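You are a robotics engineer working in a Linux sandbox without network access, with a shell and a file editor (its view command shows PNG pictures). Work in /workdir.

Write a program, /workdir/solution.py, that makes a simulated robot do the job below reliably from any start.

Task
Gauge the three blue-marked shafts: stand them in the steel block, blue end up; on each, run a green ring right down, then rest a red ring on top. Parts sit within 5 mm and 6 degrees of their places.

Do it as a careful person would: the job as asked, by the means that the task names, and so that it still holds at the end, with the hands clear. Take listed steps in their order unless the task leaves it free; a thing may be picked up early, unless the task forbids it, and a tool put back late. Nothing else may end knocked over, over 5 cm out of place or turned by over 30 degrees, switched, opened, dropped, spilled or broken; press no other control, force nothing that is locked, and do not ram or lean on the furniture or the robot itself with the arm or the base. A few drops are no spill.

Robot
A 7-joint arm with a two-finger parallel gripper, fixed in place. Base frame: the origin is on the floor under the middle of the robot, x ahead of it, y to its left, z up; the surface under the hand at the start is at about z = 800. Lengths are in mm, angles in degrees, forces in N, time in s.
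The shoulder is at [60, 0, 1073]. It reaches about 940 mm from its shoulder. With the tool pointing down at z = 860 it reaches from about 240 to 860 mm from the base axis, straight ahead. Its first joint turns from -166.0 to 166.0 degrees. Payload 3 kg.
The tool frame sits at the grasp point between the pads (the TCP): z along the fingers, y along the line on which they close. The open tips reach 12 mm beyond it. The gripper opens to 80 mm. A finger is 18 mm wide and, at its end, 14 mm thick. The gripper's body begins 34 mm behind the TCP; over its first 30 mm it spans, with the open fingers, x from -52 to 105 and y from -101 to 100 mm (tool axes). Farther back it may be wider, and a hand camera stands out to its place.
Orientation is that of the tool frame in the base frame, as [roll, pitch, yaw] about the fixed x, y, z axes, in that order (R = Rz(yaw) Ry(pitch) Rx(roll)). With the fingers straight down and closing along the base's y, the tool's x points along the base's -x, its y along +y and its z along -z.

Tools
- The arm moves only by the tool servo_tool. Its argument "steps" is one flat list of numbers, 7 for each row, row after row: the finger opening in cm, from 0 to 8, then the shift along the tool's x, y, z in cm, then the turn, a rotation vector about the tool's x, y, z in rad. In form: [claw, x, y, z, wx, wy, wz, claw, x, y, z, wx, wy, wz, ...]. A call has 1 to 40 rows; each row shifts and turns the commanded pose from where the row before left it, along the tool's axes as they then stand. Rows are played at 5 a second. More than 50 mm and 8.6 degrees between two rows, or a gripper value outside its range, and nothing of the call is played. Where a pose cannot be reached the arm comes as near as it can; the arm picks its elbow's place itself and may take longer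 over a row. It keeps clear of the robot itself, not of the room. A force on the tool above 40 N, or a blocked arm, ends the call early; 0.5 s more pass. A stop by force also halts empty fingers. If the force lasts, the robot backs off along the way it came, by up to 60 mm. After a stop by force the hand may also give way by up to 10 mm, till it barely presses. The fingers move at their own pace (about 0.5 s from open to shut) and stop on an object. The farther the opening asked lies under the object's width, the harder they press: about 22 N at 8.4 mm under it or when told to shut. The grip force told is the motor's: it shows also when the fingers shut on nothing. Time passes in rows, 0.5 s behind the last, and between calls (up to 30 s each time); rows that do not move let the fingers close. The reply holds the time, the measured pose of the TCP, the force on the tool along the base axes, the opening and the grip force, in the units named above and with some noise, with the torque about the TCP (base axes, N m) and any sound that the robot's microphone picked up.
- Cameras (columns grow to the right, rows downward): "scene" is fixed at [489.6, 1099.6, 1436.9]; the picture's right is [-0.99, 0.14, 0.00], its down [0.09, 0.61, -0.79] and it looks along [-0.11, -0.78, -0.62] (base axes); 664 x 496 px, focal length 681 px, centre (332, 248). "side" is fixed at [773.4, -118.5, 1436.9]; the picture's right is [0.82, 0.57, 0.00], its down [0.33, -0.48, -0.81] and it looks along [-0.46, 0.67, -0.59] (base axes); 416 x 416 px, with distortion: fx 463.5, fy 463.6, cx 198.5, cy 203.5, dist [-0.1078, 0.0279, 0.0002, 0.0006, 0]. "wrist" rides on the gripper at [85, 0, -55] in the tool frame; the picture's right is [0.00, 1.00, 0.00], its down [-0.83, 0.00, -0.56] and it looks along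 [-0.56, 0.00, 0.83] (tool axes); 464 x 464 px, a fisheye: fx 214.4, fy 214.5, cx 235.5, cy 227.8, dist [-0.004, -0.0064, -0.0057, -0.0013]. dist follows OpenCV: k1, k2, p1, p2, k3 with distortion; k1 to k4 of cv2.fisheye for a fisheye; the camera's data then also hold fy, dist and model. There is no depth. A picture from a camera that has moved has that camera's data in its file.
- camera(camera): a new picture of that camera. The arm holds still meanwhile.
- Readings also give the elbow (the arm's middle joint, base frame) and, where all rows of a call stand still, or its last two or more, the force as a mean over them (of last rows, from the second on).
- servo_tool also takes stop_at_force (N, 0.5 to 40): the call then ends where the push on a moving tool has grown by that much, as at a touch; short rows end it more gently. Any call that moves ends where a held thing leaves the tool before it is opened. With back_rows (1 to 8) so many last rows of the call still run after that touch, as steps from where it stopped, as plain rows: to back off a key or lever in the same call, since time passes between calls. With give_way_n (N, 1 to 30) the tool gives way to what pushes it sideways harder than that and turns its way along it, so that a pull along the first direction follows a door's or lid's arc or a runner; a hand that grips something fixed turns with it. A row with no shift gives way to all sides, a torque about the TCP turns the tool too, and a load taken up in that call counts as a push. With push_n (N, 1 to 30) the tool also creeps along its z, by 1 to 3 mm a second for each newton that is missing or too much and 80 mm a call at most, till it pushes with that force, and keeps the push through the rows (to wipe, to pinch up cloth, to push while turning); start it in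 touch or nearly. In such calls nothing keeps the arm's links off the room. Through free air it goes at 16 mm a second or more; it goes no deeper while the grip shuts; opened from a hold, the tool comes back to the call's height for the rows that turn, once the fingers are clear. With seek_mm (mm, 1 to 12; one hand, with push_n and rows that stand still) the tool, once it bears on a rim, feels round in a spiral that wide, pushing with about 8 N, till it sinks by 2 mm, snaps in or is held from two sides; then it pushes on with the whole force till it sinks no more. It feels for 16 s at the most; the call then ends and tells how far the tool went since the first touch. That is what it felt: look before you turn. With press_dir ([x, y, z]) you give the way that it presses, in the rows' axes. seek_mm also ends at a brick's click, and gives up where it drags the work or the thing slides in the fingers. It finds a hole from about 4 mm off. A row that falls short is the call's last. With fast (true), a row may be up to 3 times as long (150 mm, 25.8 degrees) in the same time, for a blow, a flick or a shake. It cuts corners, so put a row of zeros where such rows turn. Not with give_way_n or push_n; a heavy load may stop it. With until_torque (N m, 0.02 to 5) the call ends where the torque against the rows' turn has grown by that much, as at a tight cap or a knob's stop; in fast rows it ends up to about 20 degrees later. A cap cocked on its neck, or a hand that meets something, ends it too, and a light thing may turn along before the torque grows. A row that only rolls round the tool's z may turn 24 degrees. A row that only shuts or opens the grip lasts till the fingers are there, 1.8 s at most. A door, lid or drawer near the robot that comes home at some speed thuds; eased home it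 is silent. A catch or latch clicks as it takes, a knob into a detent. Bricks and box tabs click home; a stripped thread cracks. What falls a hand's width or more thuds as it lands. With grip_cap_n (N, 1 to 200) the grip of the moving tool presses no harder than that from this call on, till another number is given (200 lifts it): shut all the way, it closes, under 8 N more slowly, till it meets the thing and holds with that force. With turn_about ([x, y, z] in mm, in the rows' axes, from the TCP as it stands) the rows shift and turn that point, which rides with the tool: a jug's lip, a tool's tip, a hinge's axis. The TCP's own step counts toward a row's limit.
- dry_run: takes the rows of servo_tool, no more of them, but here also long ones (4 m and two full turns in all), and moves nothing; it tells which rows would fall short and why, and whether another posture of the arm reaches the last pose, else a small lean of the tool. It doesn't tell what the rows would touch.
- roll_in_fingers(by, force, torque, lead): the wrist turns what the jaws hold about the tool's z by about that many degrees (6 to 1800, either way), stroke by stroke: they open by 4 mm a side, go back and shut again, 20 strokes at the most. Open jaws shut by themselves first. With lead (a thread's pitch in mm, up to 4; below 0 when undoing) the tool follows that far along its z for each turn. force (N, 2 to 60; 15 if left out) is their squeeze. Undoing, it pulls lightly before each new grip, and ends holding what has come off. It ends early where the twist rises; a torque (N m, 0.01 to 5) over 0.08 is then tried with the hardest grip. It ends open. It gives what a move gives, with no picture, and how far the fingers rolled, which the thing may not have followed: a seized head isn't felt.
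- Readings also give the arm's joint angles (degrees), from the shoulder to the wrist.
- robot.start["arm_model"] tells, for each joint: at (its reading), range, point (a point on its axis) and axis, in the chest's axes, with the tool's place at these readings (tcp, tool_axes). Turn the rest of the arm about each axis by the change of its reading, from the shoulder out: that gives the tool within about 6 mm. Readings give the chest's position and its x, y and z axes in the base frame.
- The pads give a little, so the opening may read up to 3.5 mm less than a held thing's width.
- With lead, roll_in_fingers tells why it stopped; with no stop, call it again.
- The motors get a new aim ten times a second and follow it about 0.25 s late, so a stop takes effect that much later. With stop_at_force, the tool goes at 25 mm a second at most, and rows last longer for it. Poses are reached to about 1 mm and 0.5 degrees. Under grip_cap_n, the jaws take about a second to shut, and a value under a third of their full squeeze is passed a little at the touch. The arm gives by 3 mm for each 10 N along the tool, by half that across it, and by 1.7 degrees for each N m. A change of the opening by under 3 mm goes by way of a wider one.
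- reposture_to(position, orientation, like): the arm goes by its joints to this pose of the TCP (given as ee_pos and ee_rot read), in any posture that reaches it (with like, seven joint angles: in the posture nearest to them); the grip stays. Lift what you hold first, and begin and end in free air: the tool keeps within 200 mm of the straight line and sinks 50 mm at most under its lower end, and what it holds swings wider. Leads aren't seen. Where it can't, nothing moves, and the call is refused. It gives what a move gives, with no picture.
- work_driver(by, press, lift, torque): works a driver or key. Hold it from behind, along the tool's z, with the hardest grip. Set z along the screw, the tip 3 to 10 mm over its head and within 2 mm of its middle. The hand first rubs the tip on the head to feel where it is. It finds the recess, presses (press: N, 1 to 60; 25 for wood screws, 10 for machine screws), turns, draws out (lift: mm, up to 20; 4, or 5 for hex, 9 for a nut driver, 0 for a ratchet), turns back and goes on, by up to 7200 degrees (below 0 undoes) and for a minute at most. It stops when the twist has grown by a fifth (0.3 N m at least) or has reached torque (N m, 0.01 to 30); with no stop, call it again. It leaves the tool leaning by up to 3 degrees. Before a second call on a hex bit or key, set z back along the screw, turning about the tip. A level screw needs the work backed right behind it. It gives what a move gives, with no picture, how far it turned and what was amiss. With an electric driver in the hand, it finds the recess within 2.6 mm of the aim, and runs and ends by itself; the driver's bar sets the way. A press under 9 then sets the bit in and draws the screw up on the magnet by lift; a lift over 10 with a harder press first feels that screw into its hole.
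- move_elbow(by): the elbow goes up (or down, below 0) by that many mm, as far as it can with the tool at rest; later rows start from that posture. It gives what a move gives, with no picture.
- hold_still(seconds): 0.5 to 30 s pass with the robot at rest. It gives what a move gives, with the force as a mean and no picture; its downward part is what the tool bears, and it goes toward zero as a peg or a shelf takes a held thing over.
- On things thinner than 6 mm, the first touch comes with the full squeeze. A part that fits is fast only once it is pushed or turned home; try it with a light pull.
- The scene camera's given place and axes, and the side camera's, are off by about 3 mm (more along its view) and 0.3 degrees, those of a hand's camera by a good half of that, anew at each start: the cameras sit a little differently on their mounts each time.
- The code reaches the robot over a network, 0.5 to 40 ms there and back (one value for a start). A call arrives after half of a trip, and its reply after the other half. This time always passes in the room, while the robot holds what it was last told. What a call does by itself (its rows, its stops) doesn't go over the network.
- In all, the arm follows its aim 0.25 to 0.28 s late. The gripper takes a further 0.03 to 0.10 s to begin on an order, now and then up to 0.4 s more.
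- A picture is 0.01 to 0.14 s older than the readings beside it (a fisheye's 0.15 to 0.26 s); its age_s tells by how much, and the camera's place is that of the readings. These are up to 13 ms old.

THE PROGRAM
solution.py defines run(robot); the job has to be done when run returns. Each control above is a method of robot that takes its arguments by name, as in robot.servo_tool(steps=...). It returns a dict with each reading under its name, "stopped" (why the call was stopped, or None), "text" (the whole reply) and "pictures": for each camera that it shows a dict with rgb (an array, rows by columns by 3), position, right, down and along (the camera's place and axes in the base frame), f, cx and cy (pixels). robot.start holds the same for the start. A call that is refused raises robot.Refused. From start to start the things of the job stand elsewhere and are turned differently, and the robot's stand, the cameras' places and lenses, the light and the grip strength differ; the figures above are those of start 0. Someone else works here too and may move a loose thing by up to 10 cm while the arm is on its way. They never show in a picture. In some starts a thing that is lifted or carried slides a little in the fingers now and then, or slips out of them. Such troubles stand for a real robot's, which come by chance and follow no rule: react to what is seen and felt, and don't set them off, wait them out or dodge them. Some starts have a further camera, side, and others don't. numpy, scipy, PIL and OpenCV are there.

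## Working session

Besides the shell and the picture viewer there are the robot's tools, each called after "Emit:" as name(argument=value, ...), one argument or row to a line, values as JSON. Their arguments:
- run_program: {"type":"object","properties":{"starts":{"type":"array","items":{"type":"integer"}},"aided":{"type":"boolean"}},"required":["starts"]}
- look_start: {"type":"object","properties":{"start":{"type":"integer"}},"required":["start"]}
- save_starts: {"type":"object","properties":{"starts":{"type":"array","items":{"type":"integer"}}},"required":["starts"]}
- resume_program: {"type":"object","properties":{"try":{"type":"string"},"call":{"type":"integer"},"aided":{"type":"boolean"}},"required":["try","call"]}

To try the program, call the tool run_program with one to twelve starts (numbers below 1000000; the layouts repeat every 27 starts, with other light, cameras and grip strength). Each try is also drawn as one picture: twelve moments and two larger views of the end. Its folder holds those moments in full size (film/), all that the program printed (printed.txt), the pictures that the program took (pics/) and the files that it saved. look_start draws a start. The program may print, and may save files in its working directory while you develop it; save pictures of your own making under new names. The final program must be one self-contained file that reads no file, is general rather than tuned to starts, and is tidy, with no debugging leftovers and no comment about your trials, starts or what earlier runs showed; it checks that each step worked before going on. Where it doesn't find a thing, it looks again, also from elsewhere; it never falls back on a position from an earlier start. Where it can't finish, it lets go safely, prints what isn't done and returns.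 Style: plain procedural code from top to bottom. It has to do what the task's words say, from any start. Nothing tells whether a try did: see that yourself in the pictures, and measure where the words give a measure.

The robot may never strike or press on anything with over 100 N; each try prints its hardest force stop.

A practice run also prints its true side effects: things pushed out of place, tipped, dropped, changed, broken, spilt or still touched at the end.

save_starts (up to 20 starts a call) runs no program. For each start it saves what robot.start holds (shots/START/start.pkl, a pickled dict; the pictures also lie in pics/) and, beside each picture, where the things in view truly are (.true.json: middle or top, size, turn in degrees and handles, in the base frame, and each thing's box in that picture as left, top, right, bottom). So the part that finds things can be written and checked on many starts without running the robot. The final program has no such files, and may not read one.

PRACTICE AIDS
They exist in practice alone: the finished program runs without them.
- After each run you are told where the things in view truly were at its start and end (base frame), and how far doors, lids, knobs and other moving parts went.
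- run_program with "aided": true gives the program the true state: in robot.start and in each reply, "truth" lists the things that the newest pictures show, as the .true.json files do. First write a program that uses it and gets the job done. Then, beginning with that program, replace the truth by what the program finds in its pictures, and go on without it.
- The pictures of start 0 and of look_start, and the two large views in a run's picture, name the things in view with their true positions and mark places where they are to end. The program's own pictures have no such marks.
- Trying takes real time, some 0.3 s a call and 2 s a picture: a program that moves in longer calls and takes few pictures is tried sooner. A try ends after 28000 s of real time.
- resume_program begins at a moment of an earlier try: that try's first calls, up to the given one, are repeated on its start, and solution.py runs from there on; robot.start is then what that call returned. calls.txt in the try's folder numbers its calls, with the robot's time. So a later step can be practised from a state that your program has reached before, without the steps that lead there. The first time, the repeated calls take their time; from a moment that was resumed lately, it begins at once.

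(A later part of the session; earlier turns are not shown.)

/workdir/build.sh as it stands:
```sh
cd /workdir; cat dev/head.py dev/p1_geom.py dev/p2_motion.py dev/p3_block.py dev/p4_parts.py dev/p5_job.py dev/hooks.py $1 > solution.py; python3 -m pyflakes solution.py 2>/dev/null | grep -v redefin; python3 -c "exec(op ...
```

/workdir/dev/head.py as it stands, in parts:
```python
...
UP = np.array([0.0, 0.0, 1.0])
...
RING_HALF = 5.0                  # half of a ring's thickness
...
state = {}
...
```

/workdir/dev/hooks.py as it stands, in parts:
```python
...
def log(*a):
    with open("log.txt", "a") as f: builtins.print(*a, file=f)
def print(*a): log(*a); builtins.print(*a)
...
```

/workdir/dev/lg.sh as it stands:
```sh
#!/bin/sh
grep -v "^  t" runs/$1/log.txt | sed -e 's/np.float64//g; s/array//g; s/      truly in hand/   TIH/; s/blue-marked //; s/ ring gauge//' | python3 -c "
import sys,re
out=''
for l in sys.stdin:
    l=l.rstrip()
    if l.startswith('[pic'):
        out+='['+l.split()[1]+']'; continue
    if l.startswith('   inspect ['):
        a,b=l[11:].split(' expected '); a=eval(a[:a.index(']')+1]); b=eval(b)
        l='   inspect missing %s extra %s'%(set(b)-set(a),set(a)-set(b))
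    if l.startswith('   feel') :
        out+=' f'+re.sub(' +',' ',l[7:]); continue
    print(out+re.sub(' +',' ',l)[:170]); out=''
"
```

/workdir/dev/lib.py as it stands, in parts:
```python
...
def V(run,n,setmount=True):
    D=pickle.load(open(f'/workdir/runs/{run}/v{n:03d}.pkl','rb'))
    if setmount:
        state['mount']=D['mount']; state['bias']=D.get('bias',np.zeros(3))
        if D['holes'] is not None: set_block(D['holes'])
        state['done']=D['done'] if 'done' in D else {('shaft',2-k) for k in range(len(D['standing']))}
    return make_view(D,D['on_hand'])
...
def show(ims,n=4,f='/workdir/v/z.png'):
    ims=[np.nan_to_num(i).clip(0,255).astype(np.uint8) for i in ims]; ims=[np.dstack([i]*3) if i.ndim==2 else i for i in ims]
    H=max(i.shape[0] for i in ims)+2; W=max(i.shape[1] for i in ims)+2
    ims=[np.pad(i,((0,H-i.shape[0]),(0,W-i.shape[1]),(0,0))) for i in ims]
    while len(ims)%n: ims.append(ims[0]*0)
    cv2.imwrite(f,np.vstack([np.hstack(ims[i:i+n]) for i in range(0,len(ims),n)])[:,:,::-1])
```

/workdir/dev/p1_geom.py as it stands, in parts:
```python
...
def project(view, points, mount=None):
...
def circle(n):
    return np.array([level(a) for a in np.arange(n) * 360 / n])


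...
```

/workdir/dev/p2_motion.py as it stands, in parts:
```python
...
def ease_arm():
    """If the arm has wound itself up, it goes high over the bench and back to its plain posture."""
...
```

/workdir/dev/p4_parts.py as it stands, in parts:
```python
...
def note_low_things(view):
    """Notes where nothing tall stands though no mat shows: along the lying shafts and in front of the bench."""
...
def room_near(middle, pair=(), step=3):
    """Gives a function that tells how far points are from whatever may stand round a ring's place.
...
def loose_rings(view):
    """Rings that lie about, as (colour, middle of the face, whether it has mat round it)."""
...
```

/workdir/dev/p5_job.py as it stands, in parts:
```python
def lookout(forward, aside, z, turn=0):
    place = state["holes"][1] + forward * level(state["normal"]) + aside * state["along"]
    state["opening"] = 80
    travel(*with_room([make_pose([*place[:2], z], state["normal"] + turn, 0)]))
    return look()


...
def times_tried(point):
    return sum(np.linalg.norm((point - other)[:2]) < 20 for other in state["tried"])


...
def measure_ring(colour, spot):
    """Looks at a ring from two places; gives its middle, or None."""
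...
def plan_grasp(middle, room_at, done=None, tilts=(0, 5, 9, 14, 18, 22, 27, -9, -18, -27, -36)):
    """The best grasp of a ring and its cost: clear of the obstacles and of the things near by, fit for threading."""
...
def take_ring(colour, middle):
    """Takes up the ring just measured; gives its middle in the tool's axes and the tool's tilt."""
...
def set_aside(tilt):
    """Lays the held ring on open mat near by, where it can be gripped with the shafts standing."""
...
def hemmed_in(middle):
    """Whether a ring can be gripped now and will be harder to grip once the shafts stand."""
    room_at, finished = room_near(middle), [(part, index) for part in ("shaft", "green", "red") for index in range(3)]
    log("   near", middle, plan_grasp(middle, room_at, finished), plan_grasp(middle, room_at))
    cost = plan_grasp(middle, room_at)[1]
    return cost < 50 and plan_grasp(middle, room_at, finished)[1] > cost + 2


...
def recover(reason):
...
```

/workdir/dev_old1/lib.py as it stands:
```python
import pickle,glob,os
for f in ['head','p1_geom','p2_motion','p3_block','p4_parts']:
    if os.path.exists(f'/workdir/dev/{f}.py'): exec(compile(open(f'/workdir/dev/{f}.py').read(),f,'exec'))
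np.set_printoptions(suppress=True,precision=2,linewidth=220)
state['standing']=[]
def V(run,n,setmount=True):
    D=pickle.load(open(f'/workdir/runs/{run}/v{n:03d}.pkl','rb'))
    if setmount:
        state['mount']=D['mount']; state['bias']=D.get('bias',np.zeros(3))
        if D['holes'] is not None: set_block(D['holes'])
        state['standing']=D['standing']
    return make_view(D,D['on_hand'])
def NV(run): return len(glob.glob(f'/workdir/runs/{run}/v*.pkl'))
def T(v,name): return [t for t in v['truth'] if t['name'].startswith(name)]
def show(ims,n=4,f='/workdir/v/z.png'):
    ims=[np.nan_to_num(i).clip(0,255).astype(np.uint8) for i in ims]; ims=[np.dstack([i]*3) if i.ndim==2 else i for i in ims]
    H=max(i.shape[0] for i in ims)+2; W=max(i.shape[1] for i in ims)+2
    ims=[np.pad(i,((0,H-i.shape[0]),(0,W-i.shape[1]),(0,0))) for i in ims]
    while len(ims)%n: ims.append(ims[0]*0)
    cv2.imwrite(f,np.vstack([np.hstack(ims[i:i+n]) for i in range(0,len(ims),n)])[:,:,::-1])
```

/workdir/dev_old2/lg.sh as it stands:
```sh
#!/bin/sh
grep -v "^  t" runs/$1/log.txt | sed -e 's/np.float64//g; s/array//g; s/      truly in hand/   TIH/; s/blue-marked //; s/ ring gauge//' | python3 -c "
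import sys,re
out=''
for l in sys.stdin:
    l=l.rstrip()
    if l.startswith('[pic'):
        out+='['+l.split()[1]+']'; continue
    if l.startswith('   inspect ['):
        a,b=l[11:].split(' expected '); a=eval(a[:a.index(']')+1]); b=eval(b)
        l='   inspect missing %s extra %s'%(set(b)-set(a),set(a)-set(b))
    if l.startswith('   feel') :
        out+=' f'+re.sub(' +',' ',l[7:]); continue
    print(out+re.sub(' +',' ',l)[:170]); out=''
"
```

```bash
cd /workdir; cat dev/p5_job.py; cat dev/hooks.py; cat dev/lib.py
```

```text
def lookout(forward, aside, z, turn=0):
    place = state["holes"][1] + forward * level(state["normal"]) + aside * state["along"]
    state["opening"] = 80
    travel(*with_room([make_pose([*place[:2], z], state["normal"] + turn, 0)]))
    return look()


def inspect():
    """Notes what is done and tells whether the block is in its place; in doubt it looks from elsewhere too."""
    seen, empty, state["perched"] = set(), set(), {}
    ease_arm()
    for forward, aside in [(-120, 0), (-140, 45), (-100, -45)]:
        view = state["overview"] = lookout(forward, aside, SAFE_Z)
        for index, hole in enumerate(state["holes"]):
            if hole_is_empty(view, hole):
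                empty.add(index)
            elif mark_is_up(view, hole):
                seen.add(("shaft", index))
            if ring_shows(view, hole + RING_HALF * UP, "green") > 0.07:
                seen.add(("green", index))
        for colour, index in state["brought"]:
            height = ring_on_top(view, state["holes"][index], colour)
            if height and colour == "red" and height < STEP_Z + RING_HALF + 5.5:
                seen.add((colour, index))
            elif height and (colour == "red" or STEP_Z + 2 < height < SHAFT_TOP + RING_HALF + 2):
                state["perched"][colour, index] = height
        log("   inspect", "missing", state["done"] - seen, "extra", seen - state["done"], empty, state["perched"])
        if state["done"] <= seen and (seen or len(empty) == 3):
            break
    standing = {index for part, index in state["done"] | seen if part == "shaft"} - empty
    state["done"] = {("shaft", index) for index in standing} | {step for step in seen if step[1] in standing}
    return bool(standing) or len(empty) == 3


# ---------------------------------------------------------------- picking up and putting down

def lookouts():
    """Yields views of the bench round the block, from one place after another."""
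    yield state["overview"]
    for place in [(-130, 0, 1010), (-110, 200, 980), (-110, -200, 980)]:
        yield lookout(*place)
    yield look("scene")
    for place in [(60, 0, SAFE_Z), (-200, 0, SAFE_Z, 90), (-200, 0, SAFE_Z, -90)]:
        yield lookout(*place)


def times_tried(point):
    return sum(np.linalg.norm((point - other)[:2]) < 20 for other in state["tried"])


def holding(width):
    return abs(state["gap"] - width) < 3.5


def lower_to(goal):
    """Comes straight down to a pose; False if something is in the way."""
    if follow(between([pose(), at_height(goal, goal[2] + 14)], 6), stop_at_force=8):
        shift((goal[:3] - state["p"]) * [1, 1, 0], (goal[2] - state["p"][2]) * UP, STILL, pace=3, stop_at_force=6)
    return state["p"][2] < goal[2] + 2.5


def take(grasp, width):
    """Comes down to a grasp and shuts the fingers on a thing of this width."""
    if not lower_to(grasp):
        state["blocked"].append(grasp)
        raise Setback("something is in the way of the hand")
    set_fingers(0)
    state["trail"] = [pose()]
    look()  # DEV
    if not holding(width):
        raise Setback("the fingers did not get hold of the part")


def lift(width):
    here = pose()
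    follow([within_reach(q) for q in between([here, at_height(here, here[2] + 14)], 5)
            + between([at_height(here, here[2] + 14), at_height(here, min(here[2] + 70, SAFE_Z))], 15)])
    check_grip(width)


def check_grip(width):
    if not holding(width):
        raise Setback("the part slipped out of the fingers")


def withdraw():
    """Takes whatever the hand still holds back the way it came, lets go of it there and rises."""
    if state["opening"] == 0:
        if state["gap"] > 4:
            source, *rows = state["trail"]
            here = pose()
            rows = rows[:1 + np.argmin([np.linalg.norm(q - here) for q in rows])] if rows else []
            rows = [q for q in rows[::-1] if np.linalg.norm(q - source) > 20]
            if rows:
                follow(between([here, rows[0]], 10) + rows)
            if np.linalg.norm(state["p"] - source[:3]) < 60:
                lower_to(source)
            else:
                shift((BENCH + 12 - state["p"][2]) * UP, pace=5, stop_at_force=5)
        set_fingers(state["gap"] + 13, grip_cap_n=200)
    rise()


def measure_shaft(mark, way):
    """Looks at a lying shaft from two places; gives its middle and the way of its blue end, or None."""
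    sights, side = [], unit(np.cross(UP, way))
    side *= np.sign(side @ (mark - state["holes"][1]))
    state["opening"] = 80
    for place in with_room([make_pose(mark - 45 * way + aside * side + 120 * UP, bearing(way), -20) for aside in (70, 0)]):
        travel(place)
        view = look()
        mark = mark_near(view, mark, 30 if sights else 60)
        if mark is None:
            return None
        sights.append((view, mark))
    mark, miss = crossing(sights)
    if miss > 1.5 or not BENCH < mark[2] < BENCH + 90:
        return None
    best = np.array([bearing(way), 0.0])
    for span in (20, 3, 0.6):
        angles = best + np.stack(np.meshgrid(*[np.linspace(-span, span, 21)] * 2), -1).reshape(-1, 2)
        ways = np.array([frame(heading, pitch + 90)[:, 2] for heading, pitch in angles])
        score = sum(ridge(view, mark, ways) for view, _ in sights)
        best = angles[score.argmax()]
    log("   shaft", mark, miss, best, score.max())
    if score.max() < 2 * ROD:
        return None
    for height in (ON_REST, BENCH + 5):
        if abs(mark[2] - height) < 2.5 and abs(best[1]) < 3:
            mark = mark + ray(view, mark) * (height - mark[2]) / ray(view, mark)[2]
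            headings = best[0] + np.linspace(-1.5, 1.5, 61)
            best = [headings[ridge(view, mark, np.array([level(h) for h in headings])).argmax()], 0]
    way = frame(best[0], best[1] + 90)[:, 2]
    return mark - MARK * way, way


def pick_shaft():
    """Takes up the lying shaft nearest to the block; gives its plain tip and its way in the tool's axes."""
    for count, view in enumerate(lookouts()):
        shafts = find_shafts(view, state["holes"][1], 480)
        if count < 3 and len(shafts) < sum(part == "shaft" for part, _ in open_steps()):
            continue
        shafts.sort(key=lambda s: (times_tried(s[0]) // 3, -(s[0] - MARK * s[1]) @ level(state["normal"])))
        for mark, way in shafts:
            state["tried"].append(mark)
            found = measure_shaft(mark, way)
            if found is None:
                break
            middle, way = found
            pitch = np.degrees(np.arcsin(way[2]))
            grasp = make_pose([*middle[:2], max(middle[2] + 1, BENCH + 16)], bearing(way), SHAFT_TILT - 90 + pitch)
            state["opening"] = 24
            travel(at_height(grasp, grasp[2] + 70))
            if ridge(look(), middle + MARK * way, way[None], np.arange(70, 216, 5))[0] < ROD:
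                raise Setback("the shaft is no longer where it was")
            take(grasp, 10)
            held = in_hand(middle - SHAFT_HALF * way) * [1, 0, 1], unit(state["R"].T @ way * [1, 0, 1])
            lift(10)
            return held
    raise Setback("no loose shaft was found")


def bore_near(view, colour, spot, half):
    """The middle of the face of the ring of this colour that the view shows nearest to a spot, or None."""
    found = nearest_to_ray([face for c, face in find_rings(view, spot, half) if c == colour], view, spot)
    if found is None:
        return None
    fits = (fit_disc(view, found, 5.1), fit_disc(view, found, 13.2, lambda colours: tint(colours, colour)),
            found + unit(ray(view, found) * [1, 1, 0]) if mat_round(view, found) else None)
    return next((fit for fit in fits if fit is not None), None)


def measure_ring(colour, spot):
    """Looks at a ring from two places; gives its middle, or None."""
    sights, heading = [], bearing(spot)
    state["opening"] = 80
    for place in with_room([make_pose(spot + 25 * level(heading) + aside * level(heading + 90) + 125 * UP, heading, 0)
                            for aside in (35, -35)]):
        travel(place)
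        view = look()
        spot = bore_near(view, colour, spot, 45 if sights else 70)
        if spot is None:
            return None
        sights.append((view, spot))
    face, miss = crossing(sights)
    log("   ring", face, miss)
    if miss > 1.5 or not BENCH + 5 < face[2] < BENCH + 55:
        return None
    if face[2] < BENCH + 2 * RING_HALF + 3:
        face = np.mean([p + ray(v, p) * (BENCH + 9.5 - p[2]) / ray(v, p)[2] for v, p in sights], 0)
    return face + (0.5 - RING_HALF) * UP


def ring_grasp(middle, heading, tilt):
    """The pose with the fingertips just over what the ring lies on."""
    t = np.radians(tilt)
    height = 12 * np.cos(t) + 9 * abs(np.sin(t)) + 1.5 - RING_HALF
    return make_pose(middle + height * (UP - np.clip(np.tan(t), -0.33, 0.33) * level(heading)), heading, tilt)


def over_shaft(index, tilt):
    """The pose over a shaft's top, turned a little away from its neighbours."""
    return make_pose([*state["holes"][index][:2], SHAFT_TOP + 34], state["normal"] + 19 * (1 - index), tilt)


def can_thread(tilt):
    return tilt > -1 and all(arm_at(over_shaft(index, tilt))[4] < MAX_REACH for index in range(3))


def hand_skin(opening):
    """Points all over the fingers and the lower part of the hand, in the tool's axes."""
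    points = []
    for low, high in hand_boxes(opening)[:7]:
        box = np.stack(np.meshgrid(*[np.linspace(a, b, 2 + int((b - a) / 7)) for a, b in zip(low, high)]), -1).reshape(-1, 3)
        points.append(box[((box == low) | (box == high)).any(1)])
    return np.vstack(points)


def plan_grasp(middle, room_at, done=None, tilts=(0, 5, 9, 14, 18, 22, 27, -9, -18, -27, -36)):
    """The best grasp of a ring and its cost: clear of the obstacles and of the things near by, fit for threading."""
    skin, points, options = hand_skin(RING_OPENING), obstacles(done), []
    tall = points[points[:, 4] == 1]
    for tilt in tilts:
        unfit = not can_thread(tilt)
        for turn in range(-105, 196, 5):
            grasp = ring_grasp(middle, bearing(middle) + turn, tilt)
            places = grasp[:3] + skin @ frame(*grasp[3:]).T
            room, danger = room_at(places), np.interp(places[:, 2] - BENCH, [10, 50, TALLEST], [70, 30, 8])
            risk = ((danger * (1 - room / 8).clip(0, 1) ** 2 - room.clip(None, 0)).max()
                    + 2.5 * max(0, 3.5 - beyond_block(places).min()) ** 2)
            blocked = sum(np.linalg.norm((q - grasp) / [15, 15, 60, 12, 8]) < 1 for q in state["blocked"])
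            options.append((0.04 * abs(tilt) + 0.008 * abs(turn) + 6 * unfit + 25 * blocked + risk, grasp))
    best = None, np.inf
    for cost, grasp in sorted(options, key=lambda option: option[0]):
        if cost < best[1]:
            column = [within_reach(at_height(grasp, grasp[2] + z)) for z in (0, 55, 125, 195)]
            bend, reach = arm_at(at_height(grasp, grasp[2] + 40))[3:]
            room = clearance(column, tall, RING_OPENING)
            cost += (0.04 * max(0, 25 - room) ** 2 + 200 * (room < 4)
                     + 0.5 * max(0, reach - MAX_REACH + 8) + 0.2 * max(0, 5 - bend))
            best = min(best, (grasp, cost), key=lambda plan: plan[1])
    return best


def take_ring(colour, middle):
    """Takes up the ring just measured; gives its middle in the tool's axes and the tool's tilt."""
    grasp, cost = plan_grasp(middle, room_near(middle, state["views"][-2:]))
    log("   ring grasp", grasp, cost)
    if cost > 190:
        raise Setback("there is no room to grip the %s ring" % colour)
    state["opening"] = RING_OPENING
    travel(at_height(grasp, grasp[2] + 100))
    view, face = look(), middle + RING_HALF * UP
    bores = [spot for _, spot in find_rings(view, face, 40)] + [fit_disc(view, face, 5.1)]
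    if not any(bore is not None and np.linalg.norm(bore - face) < 3.5 for bore in bores):
        raise Setback("the %s ring is no longer where it was" % colour)
    take(grasp, 32)
    held = in_hand(middle) * [1, 0, 1], grasp[4]
    lift(32)
    return held


def set_aside(tilt):
    """Lays the held ring on open mat near by, where it can be gripped with the shafts standing."""
    grid = plan_grid([*state["holes"][1][:2], BENCH + RING_HALF], 400, 4)
    mat = np.nan_to_num(sample(state["overview"], grid, mat_mask(state["overview"]))) > 0.5
    free = 4 * cv2.distanceTransform(np.pad(mat, 1).astype(np.uint8), cv2.DIST_L2, 5)[1:-1, 1:-1]
    from_row = np.linalg.norm(grid[..., None, :] - state["holes"], axis=-1).min(-1)
    merit = (100 - 0.02 * np.linalg.norm(grid - state["p"], axis=-1) - 0.3 * (55 - free).clip(0)
             - 0.15 * (190 - from_row).clip(0) - 0.1 * (abs(np.linalg.norm(grid[..., :2], axis=-1) - 560) - 200).clip(0))
    spots = grid[peaks((merit * (free > 28)).astype(np.float32), 1, 15)][:3]
    if not len(spots):
        raise Setback("there is no free place for a ring")
    plans = [plan_grasp(spot, room_near(spot), tilts=[tilt]) for spot in spots]
    goal = min(enumerate(plans), key=lambda plan: plan[0] + plan[1][1])[1][0]
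    log("   set aside", goal, [p[1] for p in plans], spots.tolist())
    glide(at_height(pose(), max(state["p"][2], BLOCK_TOP + 85)))
    travel(at_height(goal, BLOCK_TOP + 85))
    check_grip(32)
    if not lower_to(at_height(goal, goal[2] + 2)) and state["p"][2] > goal[2] + 9:
        raise Setback("something is in the way of the ring")
    set_fingers(RING_OPENING)
    rise()


def pick_ring(colour):
    """Takes up a loose ring of this colour, the one nearest to the block first."""
    for view in lookouts():
        spots = [(times_tried(spot) // 2, not on_mat, np.linalg.norm(spot - state["holes"][1]), *spot)
                 for c, spot, on_mat in loose_rings(view) if c == colour]
        for spot in np.reshape(sorted(spots), (-1, 6))[:3, 3:]:
            state["tried"].append(spot)
            middle = measure_ring(colour, spot)
            if middle is not None:
                return take_ring(colour, middle)
    raise Setback("no loose %s ring was found" % colour)


def retake_ring(colour, index, height):
    """Grips a ring that has stuck at the very top of a shaft."""
    state["brought"].remove((colour, index))
    tilt = next(tilt for tilt in (0, 9, 18, 27) if can_thread(tilt) or tilt == 27)
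    middle = np.array([*state["holes"][index][:2], height])
    state["opening"] = 42
    travel(over_shaft(index, tilt))
    take(ring_grasp(middle - UP, over_shaft(index, tilt)[3], tilt), 32)
    return in_hand(middle) * [1, 0, 1], tilt


def hemmed_in(middle):
    """Whether a ring can be gripped now and will be harder to grip once the shafts stand."""
    room_at, finished = room_near(middle), [(part, index) for part in ("shaft", "green", "red") for index in range(3)]
    log("   near", middle, plan_grasp(middle, room_at, finished), plan_grasp(middle, room_at))
    cost = plan_grasp(middle, room_at)[1]
    return cost < 50 and plan_grasp(middle, room_at, finished)[1] > cost + 2


def make_room():
    """Moves away the rings that the standing shafts would hem in."""
    easy = []
    for _ in range(10):
        try:
            ease_arm()
            state["overview"] = lookout(-130, 0, 1010)
            note_low_things(state["overview"])
            for colour, spot, on_mat in loose_rings(state["overview"]):
                if (not on_mat or times_tried(spot) > 3 or np.linalg.norm(state["holes"] - spot, axis=1).min() > 180
                        or any(np.linalg.norm(spot - other) < 10 for other in easy)):
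                    continue
                if hemmed_in(spot - RING_HALF * UP):
                    break
                easy.append(spot)
            else:
                return
            state["tried"].append(spot)
            middle = measure_ring(colour, spot)
            if middle is not None:
                set_aside(take_ring(colour, middle)[1])
        except (Setback, state["robot"].Refused) as reason:
            recover(reason)


# ---------------------------------------------------------------- putting together

def work_down(point, hole, goal, play, spread, force, tries):
    """Lowers a held point over a hole to below the goal height; after each touch it tries the likeliest place left."""
    spots = plan_grid(STILL, 3 * spread + play, 0.1)
    chance = np.exp(-0.5 * (spots ** 2).sum(-1) / spread ** 2)
    for _ in range(tries):
        likely = cv2.GaussianBlur(chance, (0, 0), 7 * play)
        way = hole + spots[np.unravel_index(likely.argmax(), likely.shape)] - in_room(point)
        shift(3 * UP, way * [1, 1, 0], STILL, (goal - 6 - in_room(point)[2]) * UP, pace=1.6, stop_at_force=force)
        landed = in_room(point)
        log("   feel", landed - hole * [1, 1, 0])
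        if landed[2] < goal or state["gap"] < 4:
            break
        chance *= 1 - 0.85 * np.exp(-(((hole + spots - landed)[..., :2] ** 2).sum(-1) / play ** 2) ** 2)
    return landed[2] < goal


def find_tip(tip, hole):
    """Where the held shaft's tip is now: its height by a touch on the block, the rest by its outline beside the hole."""
    ahead, side = level(pose()[3]), level(pose()[3] + 90)
    shift((hole[2] + 12 - in_room(tip)[2]) * UP, pace=5)
    shift((hole + 13 * side - in_room(tip)) * [1, 1, 0], -24 * UP, pace=1.6, stop_at_force=4)
    touch = state["p"][2]
    shift(6 * UP, STILL, STILL, pace=5)
    view = look()
    places = np.array([*in_room(tip)[:2], hole[2] + state["p"][2] - touch]) + np.reshape(
        np.arange(-10, 14, 0.2)[:, None, None] * ahead + np.arange(-2, 2.1, 0.2)[:, None] * side, (-1, 1, 3))
    spokes = np.array([level(pose()[3] + angle) for angle in range(110, 251, 10)])
    grey = np.log(40 + np.array([sample(view, places + radius * spokes).mean(-1) for radius in (3, 4.2, 5.8, 7)]).clip(0))
    found = places[np.nan_to_num(grey[2:].min(0) - grey[:2].max(0)).mean(1).argmax(), 0] - CHAMFER * ahead
    seen = fit_disc(view, hole, 4.5)
    log("   tip", touch, (found - in_room(tip)) @ np.c_[ahead, side, UP], seen is not None and (hole - seen) @ np.c_[ahead, side])
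    tip = in_hand(found if seen is None else found + hole - seen)
    shift((hole - in_room(tip)) * [1, 1, 0], STILL, pace=4)
    return tip


def seat_shaft(tip, hole, tries):
    """Works the tip into the hole and pushes the shaft home; if it stops short, it is let right itself first."""
    if not work_down(tip, hole, hole[2] - 8, 0.5, 0.8, 4, tries):
        return False
    shift((hole[2] - HOLE_DEPTH - 3 - in_room(tip)[2]) * UP, pace=2, stop_at_force=7)
    log("   depth", in_room(tip) - hole)
    if in_room(tip)[2] > hole[2] - HOLE_DEPTH + 1.5:
        set_fingers(16)
        set_fingers(0)
        shift(-HOLE_DEPTH * UP, pace=2, stop_at_force=7)
        log("   depth", in_room(tip) - hole)
    return True


def stand_shaft(index):
    hole, normal = state["holes"][index], state["normal"]
    tip, up = pick_shaft()
    tilt = np.degrees(np.arctan2(-up[0], -up[2]))
    over = max((make_pose(hole + 40 * UP - frame(normal + turn, tilt) @ tip, normal + turn, tilt) for turn in (50, 0, -50)),
               key=lambda q: min(15, room_along([at_height(q, q[2] - 70)])))
    glide(at_height(pose(), SAFE_Z), make_pose(at_height(over, SAFE_Z)[:3] - 130 * level(normal), normal + 90, tilt - 90),
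          at_height(over, SAFE_Z) - [*(50 * level(over[3])), 0, 0], over)
    check_grip(10)
    look()  # DEV
    shift((hole[2] + 6 - in_room(tip)[2]) * UP, pace=4, stop_at_force=4)
    for tries in (3, 5, 5, 8):
        if seat_shaft(tip, hole, tries):
            break
        check_grip(10)
        tip = find_tip(tip, hole)
    else:
        raise Setback("the shaft does not go into its hole")
    check_grip(10)
    set_fingers(34)
    state["done"].add(("shaft", index))
    rise()


def run_down(middle, index):
    """Guides a threaded ring down its shaft in a light grip, with the hand swung out of the shaft's way."""
    set_fingers(0, grip_cap_n=3)
    centre, heading = in_room(middle), state["normal"] + 35 * (1 - index)
    turns = np.linspace(pose()[3:], make_pose(centre, heading, RING_TILT)[3:], 16)[1:]
    if follow([make_pose(centre - frame(*turn) @ middle, *turn) for turn in turns]):
        top = make_pose([*state["holes"][index][:2], centre[2]] - frame(heading, RING_TILT) @ middle, heading, RING_TILT)
        follow(between([pose(), at_height(top, top[2] - 10), at_height(top, BLOCK_TOP + 40)], 6), stop_at_force=8)
    log("   let go at", in_room(middle) - state["holes"][index])
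    look()  # DEV


def place_ring(colour, index):
    hole = state["holes"][index]
    height = state["perched"].get((colour, index))
    middle, tilt = retake_ring(colour, index, height) if height else pick_ring(colour)
    if not height and not can_thread(tilt):
        return set_aside(tilt)
    bottom = middle - RING_HALF * frame(0, tilt).T @ UP
    state["brought"].add((colour, index))
    if not height:
        over = over_shaft(index, tilt)
        over[:2] -= (frame(*over[3:]) @ middle)[:2]
        glide(at_height(pose(), SAFE_Z), over)
        check_grip(32)
        look()  # DEV
        shift((SHAFT_TOP + 8 - in_room(bottom)[2]) * UP, pace=4, stop_at_force=4)
    if colour == "green":
        threaded = work_down(bottom, hole, STEP_Z - 5, 0.6, 0.9, 7, 20)
    else:
        threaded = any(work_down(bottom, hole, STEP_Z + 2, 1.6, spread, 4, tries) or in_room(bottom)[2] < SHAFT_TOP - 3
                       for spread, tries in [(1.0, 4), (1.8, 12)])
    check_grip(32)
    if not threaded:
        raise Setback("the ring does not go onto its shaft")
    if colour == "green":
        run_down(middle, index)
    set_fingers(42, grip_cap_n=200)
    state["done"].add((colour, index))
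    rise()


def open_steps():
    steps = [("shaft", index) for index in (2, 1, 0)] + [(colour, index) for colour in ("green", "red") for index in range(3)]
    return [step for step in steps if step not in state["done"]]


def describe(part, index):
    return "%s at the %s hole" % (part if part == "shaft" else part + " ring", ("right", "middle", "left")[index])


def recover(reason):
    print("Setback:", reason)
    for _ in range(3):
        try:
            return withdraw()
        except (Setback, state["robot"].Refused) as hindrance:
            print("While drawing back:", hindrance)


def gauge_shafts():
    """Does the steps in their order, and lets a look at the block decide which one is next."""
    needs, tries = {"green": "shaft", "red": "green"}, []
    for _ in range(9 * TRIES):
        try:
            if not inspect() and not find_block([state["overview"]]):
                return print("The steel block is no longer found.")
            steps = [(part, index) for part, index in open_steps() if tries.count((part, index)) < TRIES
                     and (part == "shaft" or (needs[part], index) in state["done"])]
            if not steps:
                return
            part, index = steps[0]
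            tries.append(steps[0])
            log("== step", part, index)
            if part == "shaft":
                stand_shaft(index)
            else:
                place_ring(part, index)
        except (Setback, state["robot"].Refused) as reason:
            recover(reason)


def run(robot):
    state.clear()
    state.update({"robot": robot, "opening": 80, "mount": np.zeros(6), "bias": np.zeros(3), "done": set(),
                  "brought": set(), "views": [], "low things": [], "trail": [], "tried": [], "blocked": []})
    note(robot.start)
    if find_block([make_view(picture, name == "wrist") for name, picture in robot.start["pictures"].items()]):
        make_room()
        gauge_shafts()
    else:
        print("The steel block was not found.")
    for step in open_steps():
        print("Not done:", describe(*step))


# ---- development hooks (not part of the final program)
import pickle, sys, traceback
np.set_printoptions(suppress=True, precision=2, linewidth=220)
DEV = {"n": 0, "truth": {}}
import builtins
def log(*a):
    with open("log.txt", "a") as f: builtins.print(*a, file=f)
def print(*a): log(*a); builtins.print(*a)
def look(camera="wrist"):
    r = state["robot"].camera(camera=camera); P = r["pictures"][camera]
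    if r.get("truth") is not None: DEV["last"] = r["truth"]
    who = sys._getframe(1).f_code.co_name
    D = dict(P, p=state["p"], R=state["R"], truth=r.get("truth"), mount=state["mount"], bias=state["bias"], who=who, gap=state["gap"], on_hand=camera == "wrist", holes=state.get("holes"), done=set(state["done"]))
    pickle.dump(D, open("v%03d.pkl" % DEV["n"], "wb")); log("[pic %d %s %s]" % (DEV["n"], camera, who)); DEV["n"] += 1
    for t in r.get("truth") or []:
        c = np.array(t["centre"])
        if np.linalg.norm(c - state["p"]) < 60 and state["gap"] < 34 and ("ring" in t["name"] or "marked" in t["name"]): log("      truly in hand", t["name"], in_hand(c).round(1), c, t["yaw"], t["tilt"], t["foot_top_z"])
    view = make_view(P, camera == "wrist")
    if view["on_hand"]: state["views"] = state["views"][-39:] + [view]
    return view
_note = note
KNOWN = {'time_s','ee_pos','ee_rot','wrist_force','torque','finger_gap','finger_force','joint angles','stopped','text','pictures','elbow','chest position','chest axes','truth','arm_model',"joints allow a turn about the tool's z of",'mean force'}
def note(r):
    _note(r); DEV["c"] = DEV.get("c", -1) + 1
    f = sys._getframe(1); names = []
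    while f and len(names) < 5: names.append(f.f_code.co_name); f = f.f_back
    log("  t%.0f c%d" % (r["time_s"], DEV["c"] + DEV["n"]), "<".join(n for n in names if n not in ("play", "run", "<module>"))[:44], pose().round(1), "F", r["wrist_force"], "gap", r["finger_gap"], [int(a) for a in r["joint angles"]], (r["stopped"] or "")[:60], [(k, str(r[k])[:90]) for k in r if k not in KNOWN and not k.startswith("stopped")] or "")
    return r
def truth(name): return [t for t in DEV.get("last", []) if t["name"].startswith(name)]
import pickle,glob,os
for f in ['head','p1_geom','p2_motion','p3_block','p4_parts','p5_job']:
    if os.path.exists(f'/workdir/dev/{f}.py'): exec(compile(open(f'/workdir/dev/{f}.py').read(),f,'exec'))
np.set_printoptions(suppress=True,precision=2,linewidth=220)
state.update({'done':set(),'mount':np.zeros(6),'bias':np.zeros(3),'views':[],'low things':[],'blocked':[],'tried':[],'trail':[],'opening':80})
def log(*a): print(*a)
def V(run,n,setmount=True):
    D=pickle.load(open(f'/workdir/runs/{run}/v{n:03d}.pkl','rb'))
    if setmount:
        state['mount']=D['mount']; state['bias']=D.get('bias',np.zeros(3))
        if D['holes'] is not None: set_block(D['holes'])
        state['done']=D['done'] if 'done' in D else {('shaft',2-k) for k in range(len(D['standing']))}
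    return make_view(D,D['on_hand'])
def NV(run): return len(glob.glob(f'/workdir/runs/{run}/v*.pkl'))
def T(v,name): return [t for t in v['truth'] if t['name'].startswith(name)]
def show(ims,n=4,f='/workdir/v/z.png'):
    ims=[np.nan_to_num(i).clip(0,255).astype(np.uint8) for i in ims]; ims=[np.dstack([i]*3) if i.ndim==2 else i for i in ims]
    H=max(i.shape[0] for i in ims)+2; W=max(i.shape[1] for i in ims)+2
    ims=[np.pad(i,((0,H-i.shape[0]),(0,W-i.shape[1]),(0,0))) for i in ims]
    while len(ims)%n: ims.append(ims[0]*0)
    cv2.imwrite(f,np.vstack([np.hstack(ims[i:i+n]) for i in range(0,len(ims),n)])[:,:,::-1])
```

```bash
cd /workdir; ls runs | tail -20; sh dev/lg.sh 037_start13507 | head -60; cat dev/t_plan.py; cat dev/odd.py
```

```text
035_start7115
035_start8116
035_start9117
036_start84
036_start86
036_start88
036_start90
036_start92
037_start13501
037_start13503
037_start13505
037_start13507
037_start13509
037_start13511
037_start13513
037_start13515
037_start13517
037_start13519
037_start13521
037_start13523
[0][1][2][3][4][5][6] near [351.17 429.19 805. ] (([350.37, 429.18, 814.24, 0.71, 5. ]), (0.6000000000000001)) (([351.17, 429.19, 813.5 , 65.71, 0. ]), (0.12))
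 near [301.17 497.19 805. ] (([301.17, 497.19, 813.5 , 48.79, 0. ]), (0.08)) (([301.17, 497.19, 813.5 , 58.79, 0. ]), (0.0))
 near [573.17 319.19 805. ] (([572.37, 319.28, 814.24, -5.89, 5. ]), (47.15202615069562)) (([570.65, 319.68, 815.32, -10.89, 14. ]), (14.3652069373968))
[7][8] ring [573.95 319.53 809.47] 0.029856312975014985
 ring grasp [573.94 319.52 813.5 29.11 0. ] 0.0
[9][10] set aside [263.17 413.19 813.5 57.51 0. ] [(0.0), (0.1860801182205689), (24.785423011925328)] [[263.1745998831704, 413.1934536537504, 805.0], [695.1745998831705, 241.193
[11][12] inspect missing set() extra set() {0, 1, 2} {}
== step shaft 2
[13][14] shaft [394.22 369.57 821.96] 0.04546995173704442 [135. 0.78] 0.6562668
[15][16][17] f [ 0.76 0.48 837.89] f [ -0.14 -0.02 837.89] f [ 0.48 -0.54 827.38] depth [ 0.13 0.17 -30.11]
[18] inspect missing set() extra set() {0, 1} {}
== step shaft 1
[19][20] shaft [364.78 342.47 822.19] 0.07031086584565602 [134.76 -0.36] 0.66990864
[21][22][23] f [ 0.2 -0.25 827.66] depth [ 0.4 0.15 -30.34]
[24] inspect missing set() extra set() {0} {}
== step shaft 0
[25][26] shaft [334.78 316.37 821.63] 0.032663257819571266 [134.7 0.42] 0.688627
[27][28][29] f [ 0.15 -0.38 826.04] depth [ 0.35 -0.38 -29.06]
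[30] inspect missing set() extra set() set() {}
== step green 0
[31][32] ring [351.3 429.35 809.4 ] 0.281850566916785
 ring grasp [351.25 429.34 813.5 50.71 0. ] 0.0
[33][34][35] f [ -0.25 -0.26 1037.3 ] let go at [ 1.34 1.11 34.16]
[36][37] inspect missing set() extra set() set() {}
== step green 1
[38][39] ring [300.95 497.53 809.87] 0.012970631002663496
 ring grasp [301.1 497.61 813.5 58.82 0. ] 0.0
[40][41][42] f [ -0.41 0.64 1046. ] f [ 0.32 -0.73 1045.3 ] f [ 0.17 -0.68 1045.3 ] f [ 0.47 0.22 1045.5 ] f [ -0.53 0.32 1045.7 ] f [ -0.83 0.02 1045.7 ] f [ 0.57 1.22 1046. ] f [ -1.13 -1.18 1046. ] f [ 1.47 -0.08 1046. ] f [ -0.83 -1.38 1046. ] f [ -0.63 -0.78 1045.4 ] f [ 1.27 0.12 1045.9 ] f [ 0.37 1.12 1046.2 ] f [ 0.82 -1.13 1045.9 ] f [ -1.61 1.54 1046.1 ] f [ -1.13 0.12 1046.1 ] f [ -0.53 0.82 1046.1 ] f [ -0.41 -0.66 1037.7 ] let go at [ 0.92 -0.06 80.35]
[43][44] inspect missing set() extra set() set() {}
== step green 2
[45][46][47] ring [221.05 521.17 808.97] 0.06194664557747334
 ring grasp [220.99 521.01 813.5 67.02 0. ] 0.0
[48][49][50] f [ 1.18 1.57 1046.2 ] f [ -0.62 -1.03 1038.1 ] let go at [ 1.48 0.26 36.04]
[51][52] inspect missing set() extra set() set() {}
== step red 0
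[53][54] ring [261.05 410.94 809.23] 0.056677249408238886
 ring grasp [261. 410.86 813.5 57.57 0. ] 0.0
[55][56][57] f [ -0.32 0.65 1045.9 ][58] inspect missing set() extra set() set() {}
== step red 1
[59][60][61][62][63] ring [615.58 361.72 810.67] 0.120242665283287
 ring grasp [618.7 360.14 816.5 -29.53 -36. ] 80.03405272827791
[64]Setback: something is in the way of the hand
[65] inspect missing set() extra set() set() {}
== step red 1
[66][67][68][69][70] ring [615.52 361.85 810.01] 0.15892374973352458
 ring grasp [619.11 361.03 816.5 -14.54 -36. ] 80.51153143639557
[71]Setback: something is in the way of the hand
[72] inspect missing set() extra set() set() {}
== step red 1
[73][74][75][76][77] ring [626.66 132.51 810.42] 0.19486140238402017
 ring grasp [626.96 132.56 813.5 -8.06 0. ] 0.16975283578610567
[78][79][80] f [ -0.02 0.1 1046.1 ][81] inspect missing set() extra set() set() {}
== step red 2
[82][83][84][85][86] ring [615.31 361.89 808.85] 0.0741573555571199
 ring grasp [616.74 358.17 816.5 -69.55 -36. ] 80.52388562062016
[87]Setback: something is in the way of the hand
[88] inspect missing set() extra set() set() {}
== step red 2
[89][90][91][92][93] ring [615.78 361.67 810.54] 0.25141451096040357
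 ring grasp [617.84 358.85 816.5 -54.55 -36. ] 81.57773518518279
__name__='x'
exec(open('/workdir/dev/t_hull.py').read())
import sys,time
def true_room(g,v,ring):
    P=g[:3]+hand_skin(RING_OPENING)@frame(*g[3:]).T
    d=P-state['holes'][1]*[1,1,0]; L=np.c_[d@level(state['normal']),d@state['along'],d[:,2]]
    out={}
    for name,(u0,u1,v0,v1,z) in dict(crate=(76,266,-60,240,875),blue=(76,266,245,545,875),roll=(105,145,-290,-148,868),motor=(150,230,-300,-160,890),plate=(76,240,-325,-120,820),block=(-32,32,-88,88,838),comb=(-90,38,297,440,822)).items():
        b=np.maximum([u0,v0,0]-L,L-[u1,v1,z])
        if name in('crate','blue'): q=b[:,:2]+20; b=np.c_[np.linalg.norm(q.clip(0),axis=1)+q.max(1).clip(None,0)-20,b[:,2]]
        out[name]=(np.linalg.norm(b.clip(0),axis=1)+b.max(1).clip(None,0)).min()
    for t in v['truth']:
        if 'ring' in t['name'] and np.linalg.norm(np.array(t['centre'][:2])-ring[:2])>20 and t['centre'][2]<820:
            b=np.c_[np.linalg.norm(P[:,:2]-t['centre'][:2],axis=1)-16,P[:,2]-810]; out['ring']=min(out.get('ring',99),(np.linalg.norm(b.clip(0),axis=1)+b.max(1).clip(None,0)).min())
    return {k:int(round(x)) for k,x in out.items() if x<12}
for run in sorted(os.path.basename(r) for a in sys.argv[1:] for r in glob.glob('/workdir/runs/'+a)):
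    state['views']=[]; did=[]; lows=None
    for n in range(NV(run)):
        v=V(run,n)
        if v['who']=='lookout': state['overview']=v
        if v['who']=='lookout' and lows is None:
            lows=state['low things']=[(state['holes'][1], state['along'], 90, 34)]; note_low_things(v)
        if v['who']=='take_ring':
            t=min([t for t in v['truth'] if 'ring' in t['name']],key=lambda t:np.linalg.norm(np.array(t['centre'][:2])-v['p'][:2]))
            m=np.array(t['centre'],float); key=(tuple(m),len(state['done'])>0)
            if key not in did:
                did.append(key); t0=time.time(); F=room_near(m,state['views'][-2:]); t1=time.time(); g,c=plan_grasp(m,F); t2=time.time()
                d=m-state['holes'][1]; tr=true_room(g,v,m)
                if c>4 or min(tr.values(),default=99)<7: print(run,n,t['name'][0],len(state['done']),(round(d@level(state['normal'])),round(d@state['along'])),'head %.0f tilt %.0f cost %.1f'%(g[3]-state['normal'],g[4],c),tr,'%.1f %.1fs'%(t1-t0,t2-t1))
        if v['on_hand'] and v['who'] not in ('take','place_ring','run_down','stand_shaft'): state['views']=state['views'][-39:]+[v]
import sys,glob,re,os
for run in sorted(r for a in sys.argv[1:] for r in glob.glob('/workdir/runs/'+a)):
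    L=open(run+'/log.txt').read().split('\n'); hops=[]; odd=[]; ease=0; aside=0; costs=[]; let=[]
    for l in L:
        if l.startswith('== step'): hops.append([l.split()[2][0]+l.split()[3],0])
        if l.startswith('   feel'): hops[-1][1]+=1
        if l.startswith('   tip'): hops[-1][0]+='T'
        if l.startswith('   set aside'): aside+=1
        if l.startswith('   let go'): let.append(int(float(l.strip(' ]').split()[-1])))
        if l.startswith('   ring grasp'): costs.append(int(float(l.split()[-1])))
        if l.startswith('  t'):
            who=l.split()[2]
            if who.startswith('ease_arm'): ease+=1
            if ('out of reach' in l or 'stopped in' in l or 'ended' in l) and not re.search('work_down|find_tip|shift<seat_shaft',who): odd.append(re.sub(r' +',' ',re.sub(r'F \[[^]]*\]|\[\(.out of reach[^,]*,[^,]*,','',l))[:210])
        if 'inspect missing' in l and ('missing set() extra set()' not in l or not l.endswith('{}')): odd.append(l[:150])
        if l.startswith(('Setback','While','Not done')): odd.append(l[:100])
    print(os.path.basename(run),' '.join('%s:%d'%tuple(h) for h in hops),'| ease',ease,'aside',aside,'costs',costs,'let',let)
    for o in odd[:int(os.environ.get('N',8))]: print('    ',o)
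```

```bash
cd /workdir; cat > /tmp/a.py <<'E'
exec(open('/workdir/dev/lib.py').read())
run='037_start13507'
ims=[]
for n in (6,11):
    v=V(run,n)
    im=v['img'].copy()
    px=project(v,np.array([616,362,810.]))[0]
    print(px,[(c,s.round(),m) for c,s,m in loose_rings(v)])
    im=cv2.resize(im,None,fx=2,fy=2,interpolation=cv2.INTER_CUBIC)
    cv2.circle(im,tuple((2*px).astype(int)),30,(255,255,0),1)
    ims.append(im)
show(ims,2)
E
python3 /tmp/a.py
```

```text
[151.59 266.61] [('green', array([351., 429., 810.]), np.True_), ('green', array([301., 497., 810.]), np.True_), ('green', array([221., 520., 810.]), np.True_), ('red', array([573., 319., 810.]), np.True_), ('red', array([625., 132., 810.]), np.True_)]
[150.68 267.02] [('green', array([351., 429., 810.]), np.True_), ('red', array([261., 410., 810.]), np.True_), ('green', array([301., 497., 810.]), np.True_), ('green', array([221., 520., 810.]), np.True_), ('red', array([627., 132., 810.]), np.True_)]
```

View /workdir/v/z.png

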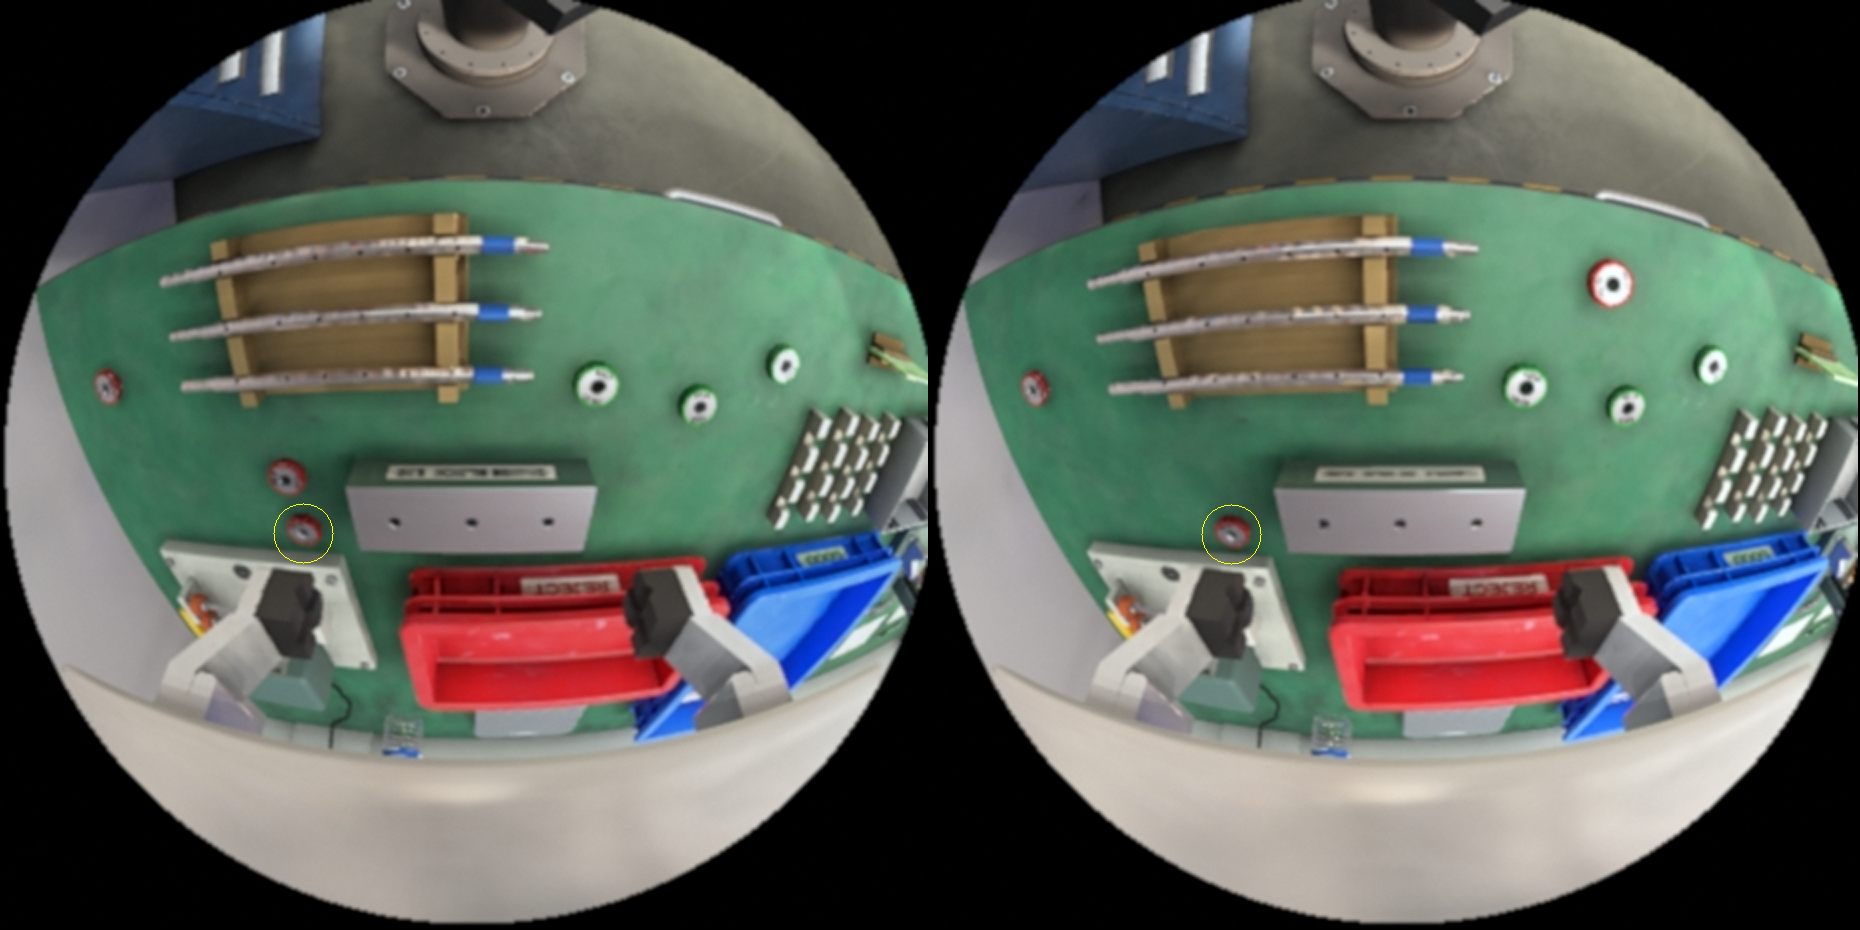

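```bash
cd /workdir; python3 - <<'E'
import glob,re,os
for r in sorted(glob.glob('runs/03[3-7]*')):
    out=[]
    for l in open(r+'/log.txt'):
        if l.startswith('   near'):
            c=re.findall(r'np.float64\(([-\d.e]+)\)',l)
            m=re.search(r'\[([^]]*)\]',l).group(1).split()
            if len(c)==2 and float(c[0])>4: out.append('(%.0f,%.0f) later %.0f now %.0f'%(float(m[0]),float(m[1]),float(c[0]),float(c[1])))
    n=int(r.split('start')[1])
    if out: print(os.path.basename(r),n%27,out)
E
```

```text
033_start1070 17 ['(711,-227) later 82 now 17']
033_start20077 16 ['(754,339) later 32 now 15']
033_start300081 3 ['(298,643) later 31 now 15', '(580,473) later 16 now 0']
033_start4082 5 ['(485,591) later 12 now 12', '(742,331) later 23 now 9']
034_start81 0 ['(581,397) later 31 now 31', '(391,562) later 72 now 72', '(670,438) later 54 now 35']
034_start82 1 ['(408,702) later 16 now 16', '(615,441) later 4 now 4', '(638,516) later 37 now 19']
034_start85 4 ['(365,663) later 10 now 8', '(601,374) later 39 now 19']
034_start87 6 ['(729,366) later 59 now 42', '(491,613) later 24 now 3']
034_start89 8 ['(729,396) later 94 now 29']
034_start91 10 ['(490,621) later 13 now 1', '(754,344) later 25 now 13']
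035_start10118 20 ['(714,368) later 12 now 4', '(530,639) later 16 now 1']
035_start108 0 ['(579,397) later 13 now 10', '(667,439) later 34 now 10', '(389,561) later 72 now 57']
035_start1109 2 ['(643,383) later 31 now 27']
035_start11119 22 ['(607,488) later 35 now 14']
035_start2110 4 ['(364,664) later 9 now 8', '(602,375) later 38 now 19']
035_start3111 6 ['(727,366) later 58 now 39', '(490,614) later 23 now 3']
035_start4112 8 ['(729,397) later 94 now 28', '(728,397) later 92 now 24']
035_start5113 10 ['(490,619) later 29 now 2', '(753,344) later 25 now 12']
035_start6114 12 ['(426,748) later 66 now 26']
035_start7115 14 ['(717,377) later 21 now 11', '(495,689) later 48 now 20']
035_start8116 16 ['(753,338) later 18 now 10']
035_start9117 18 ['(371,696) later 22 now 22', '(435,650) later 22 now 10', '(686,402) later 38 now 38']
036_start84 3 ['(580,472) later 49 now 15']
036_start86 5 ['(483,590) later 34 now 34', '(742,332) later 24 now 10']
036_start88 7 ['(615,364) later 92 now 42', '(573,321) later 5 now 0']
036_start90 9 ['(374,760) later 34 now 31', '(637,531) later 77 now 16']
036_start92 11 ['(446,503) later 9 now 1']
037_start13501 1 ['(640,515) later 20 now 5']
037_start13503 3 ['(582,473) later 19 now 1']
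037_start13505 5 ['(484,590) later 37 now 36', '(742,330) later 25 now 1']
037_start13507 7 ['(573,319) later 47 now 14']
037_start13509 9 ['(371,759) later 35 now 33', '(635,532) later 81 now 16']
037_start13511 11 ['(445,504) later 9 now 0']
037_start13513 13 ['(288,561) later 76 now 76', '(589,448) later 40 now 32']
037_start13515 15 ['(674,289) later 73 now 8', '(434,571) later 45 now 42']
037_start13517 17 ['(655,-269) later 4 now 3', '(712,-228) later 81 now 17']
037_start13519 19 ['(651,357) later 36 now 36']
037_start13523 23 ['(358,481) later 79 now 79', '(365,609) later 32 now 30', '(665,302) later 34 now 34', '(617,340) later 38 now 29']
```

```bash
cd /workdir; cp -r dev dev_old4; python3 - <<'E'
s=open('dev/p5_job.py').read()
a=s.index('def hemmed_in(middle):'); b=s.index('# ---------------------------------------------------------------- putting together')
s=s[:a]+'''def hemmed_in(middle):
    """Whether a ring will be harder to grip once the shafts stand; it has to be much harder if it is hard now."""
    room_at, finished = room_near(middle), [(part, index) for part in ("shaft", "green", "red") for index in range(3)]
    now, later = plan_grasp(middle, room_at)[1], plan_grasp(middle, room_at, finished)[1]
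    log("   near", middle, np.float64(later).__repr__(), np.float64(now).__repr__())
    return later > now + (2 if now < 50 else 20)


def ring_to_move(easy):
    """Looks round the block for a ring that the shafts would hem in; the other rings' places are added to easy."""
    ease_arm()
    close_ups = [lookout(-20, aside, 980) for aside in (150, -150)]
    state["overview"] = lookout(-130, 0, 1010)
    note_low_things(state["overview"])
    for view in [state["overview"], *close_ups]:
        for colour, spot, on_mat in loose_rings(view):
            if (on_mat and times_tried(spot) < 4 and np.linalg.norm(state["holes"] - spot, axis=1).min() < 180
                    and all(np.linalg.norm(spot - other) > 10 for other in easy)):
                if hemmed_in(spot - RING_HALF * UP):
                    return colour, spot
                easy.append(spot)
    return None, None


def make_room():
    """Moves away the rings that the standing shafts would hem in."""
    easy = []
    for _ in range(10):
        try:
            colour, spot = ring_to_move(easy)
            if colour is None:
                return
            state["tried"].append(spot)
            middle = measure_ring(colour, spot)
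            if middle is not None:
                set_aside(take_ring(colour, middle)[1])
        except (Setback, state["robot"].Refused) as reason:
            recover(reason)


'''+s[b:]
open('dev/p5_job.py','w').write(s)
E
sh build.sh; python3 -c "
for n in (13507,13534,13524,13525,13526,13527,13535,13550): print(n,n%27)"
```

```text
13507 7
13534 7
13524 24
13525 25
13526 26
13527 0
13535 8
13550 23
```

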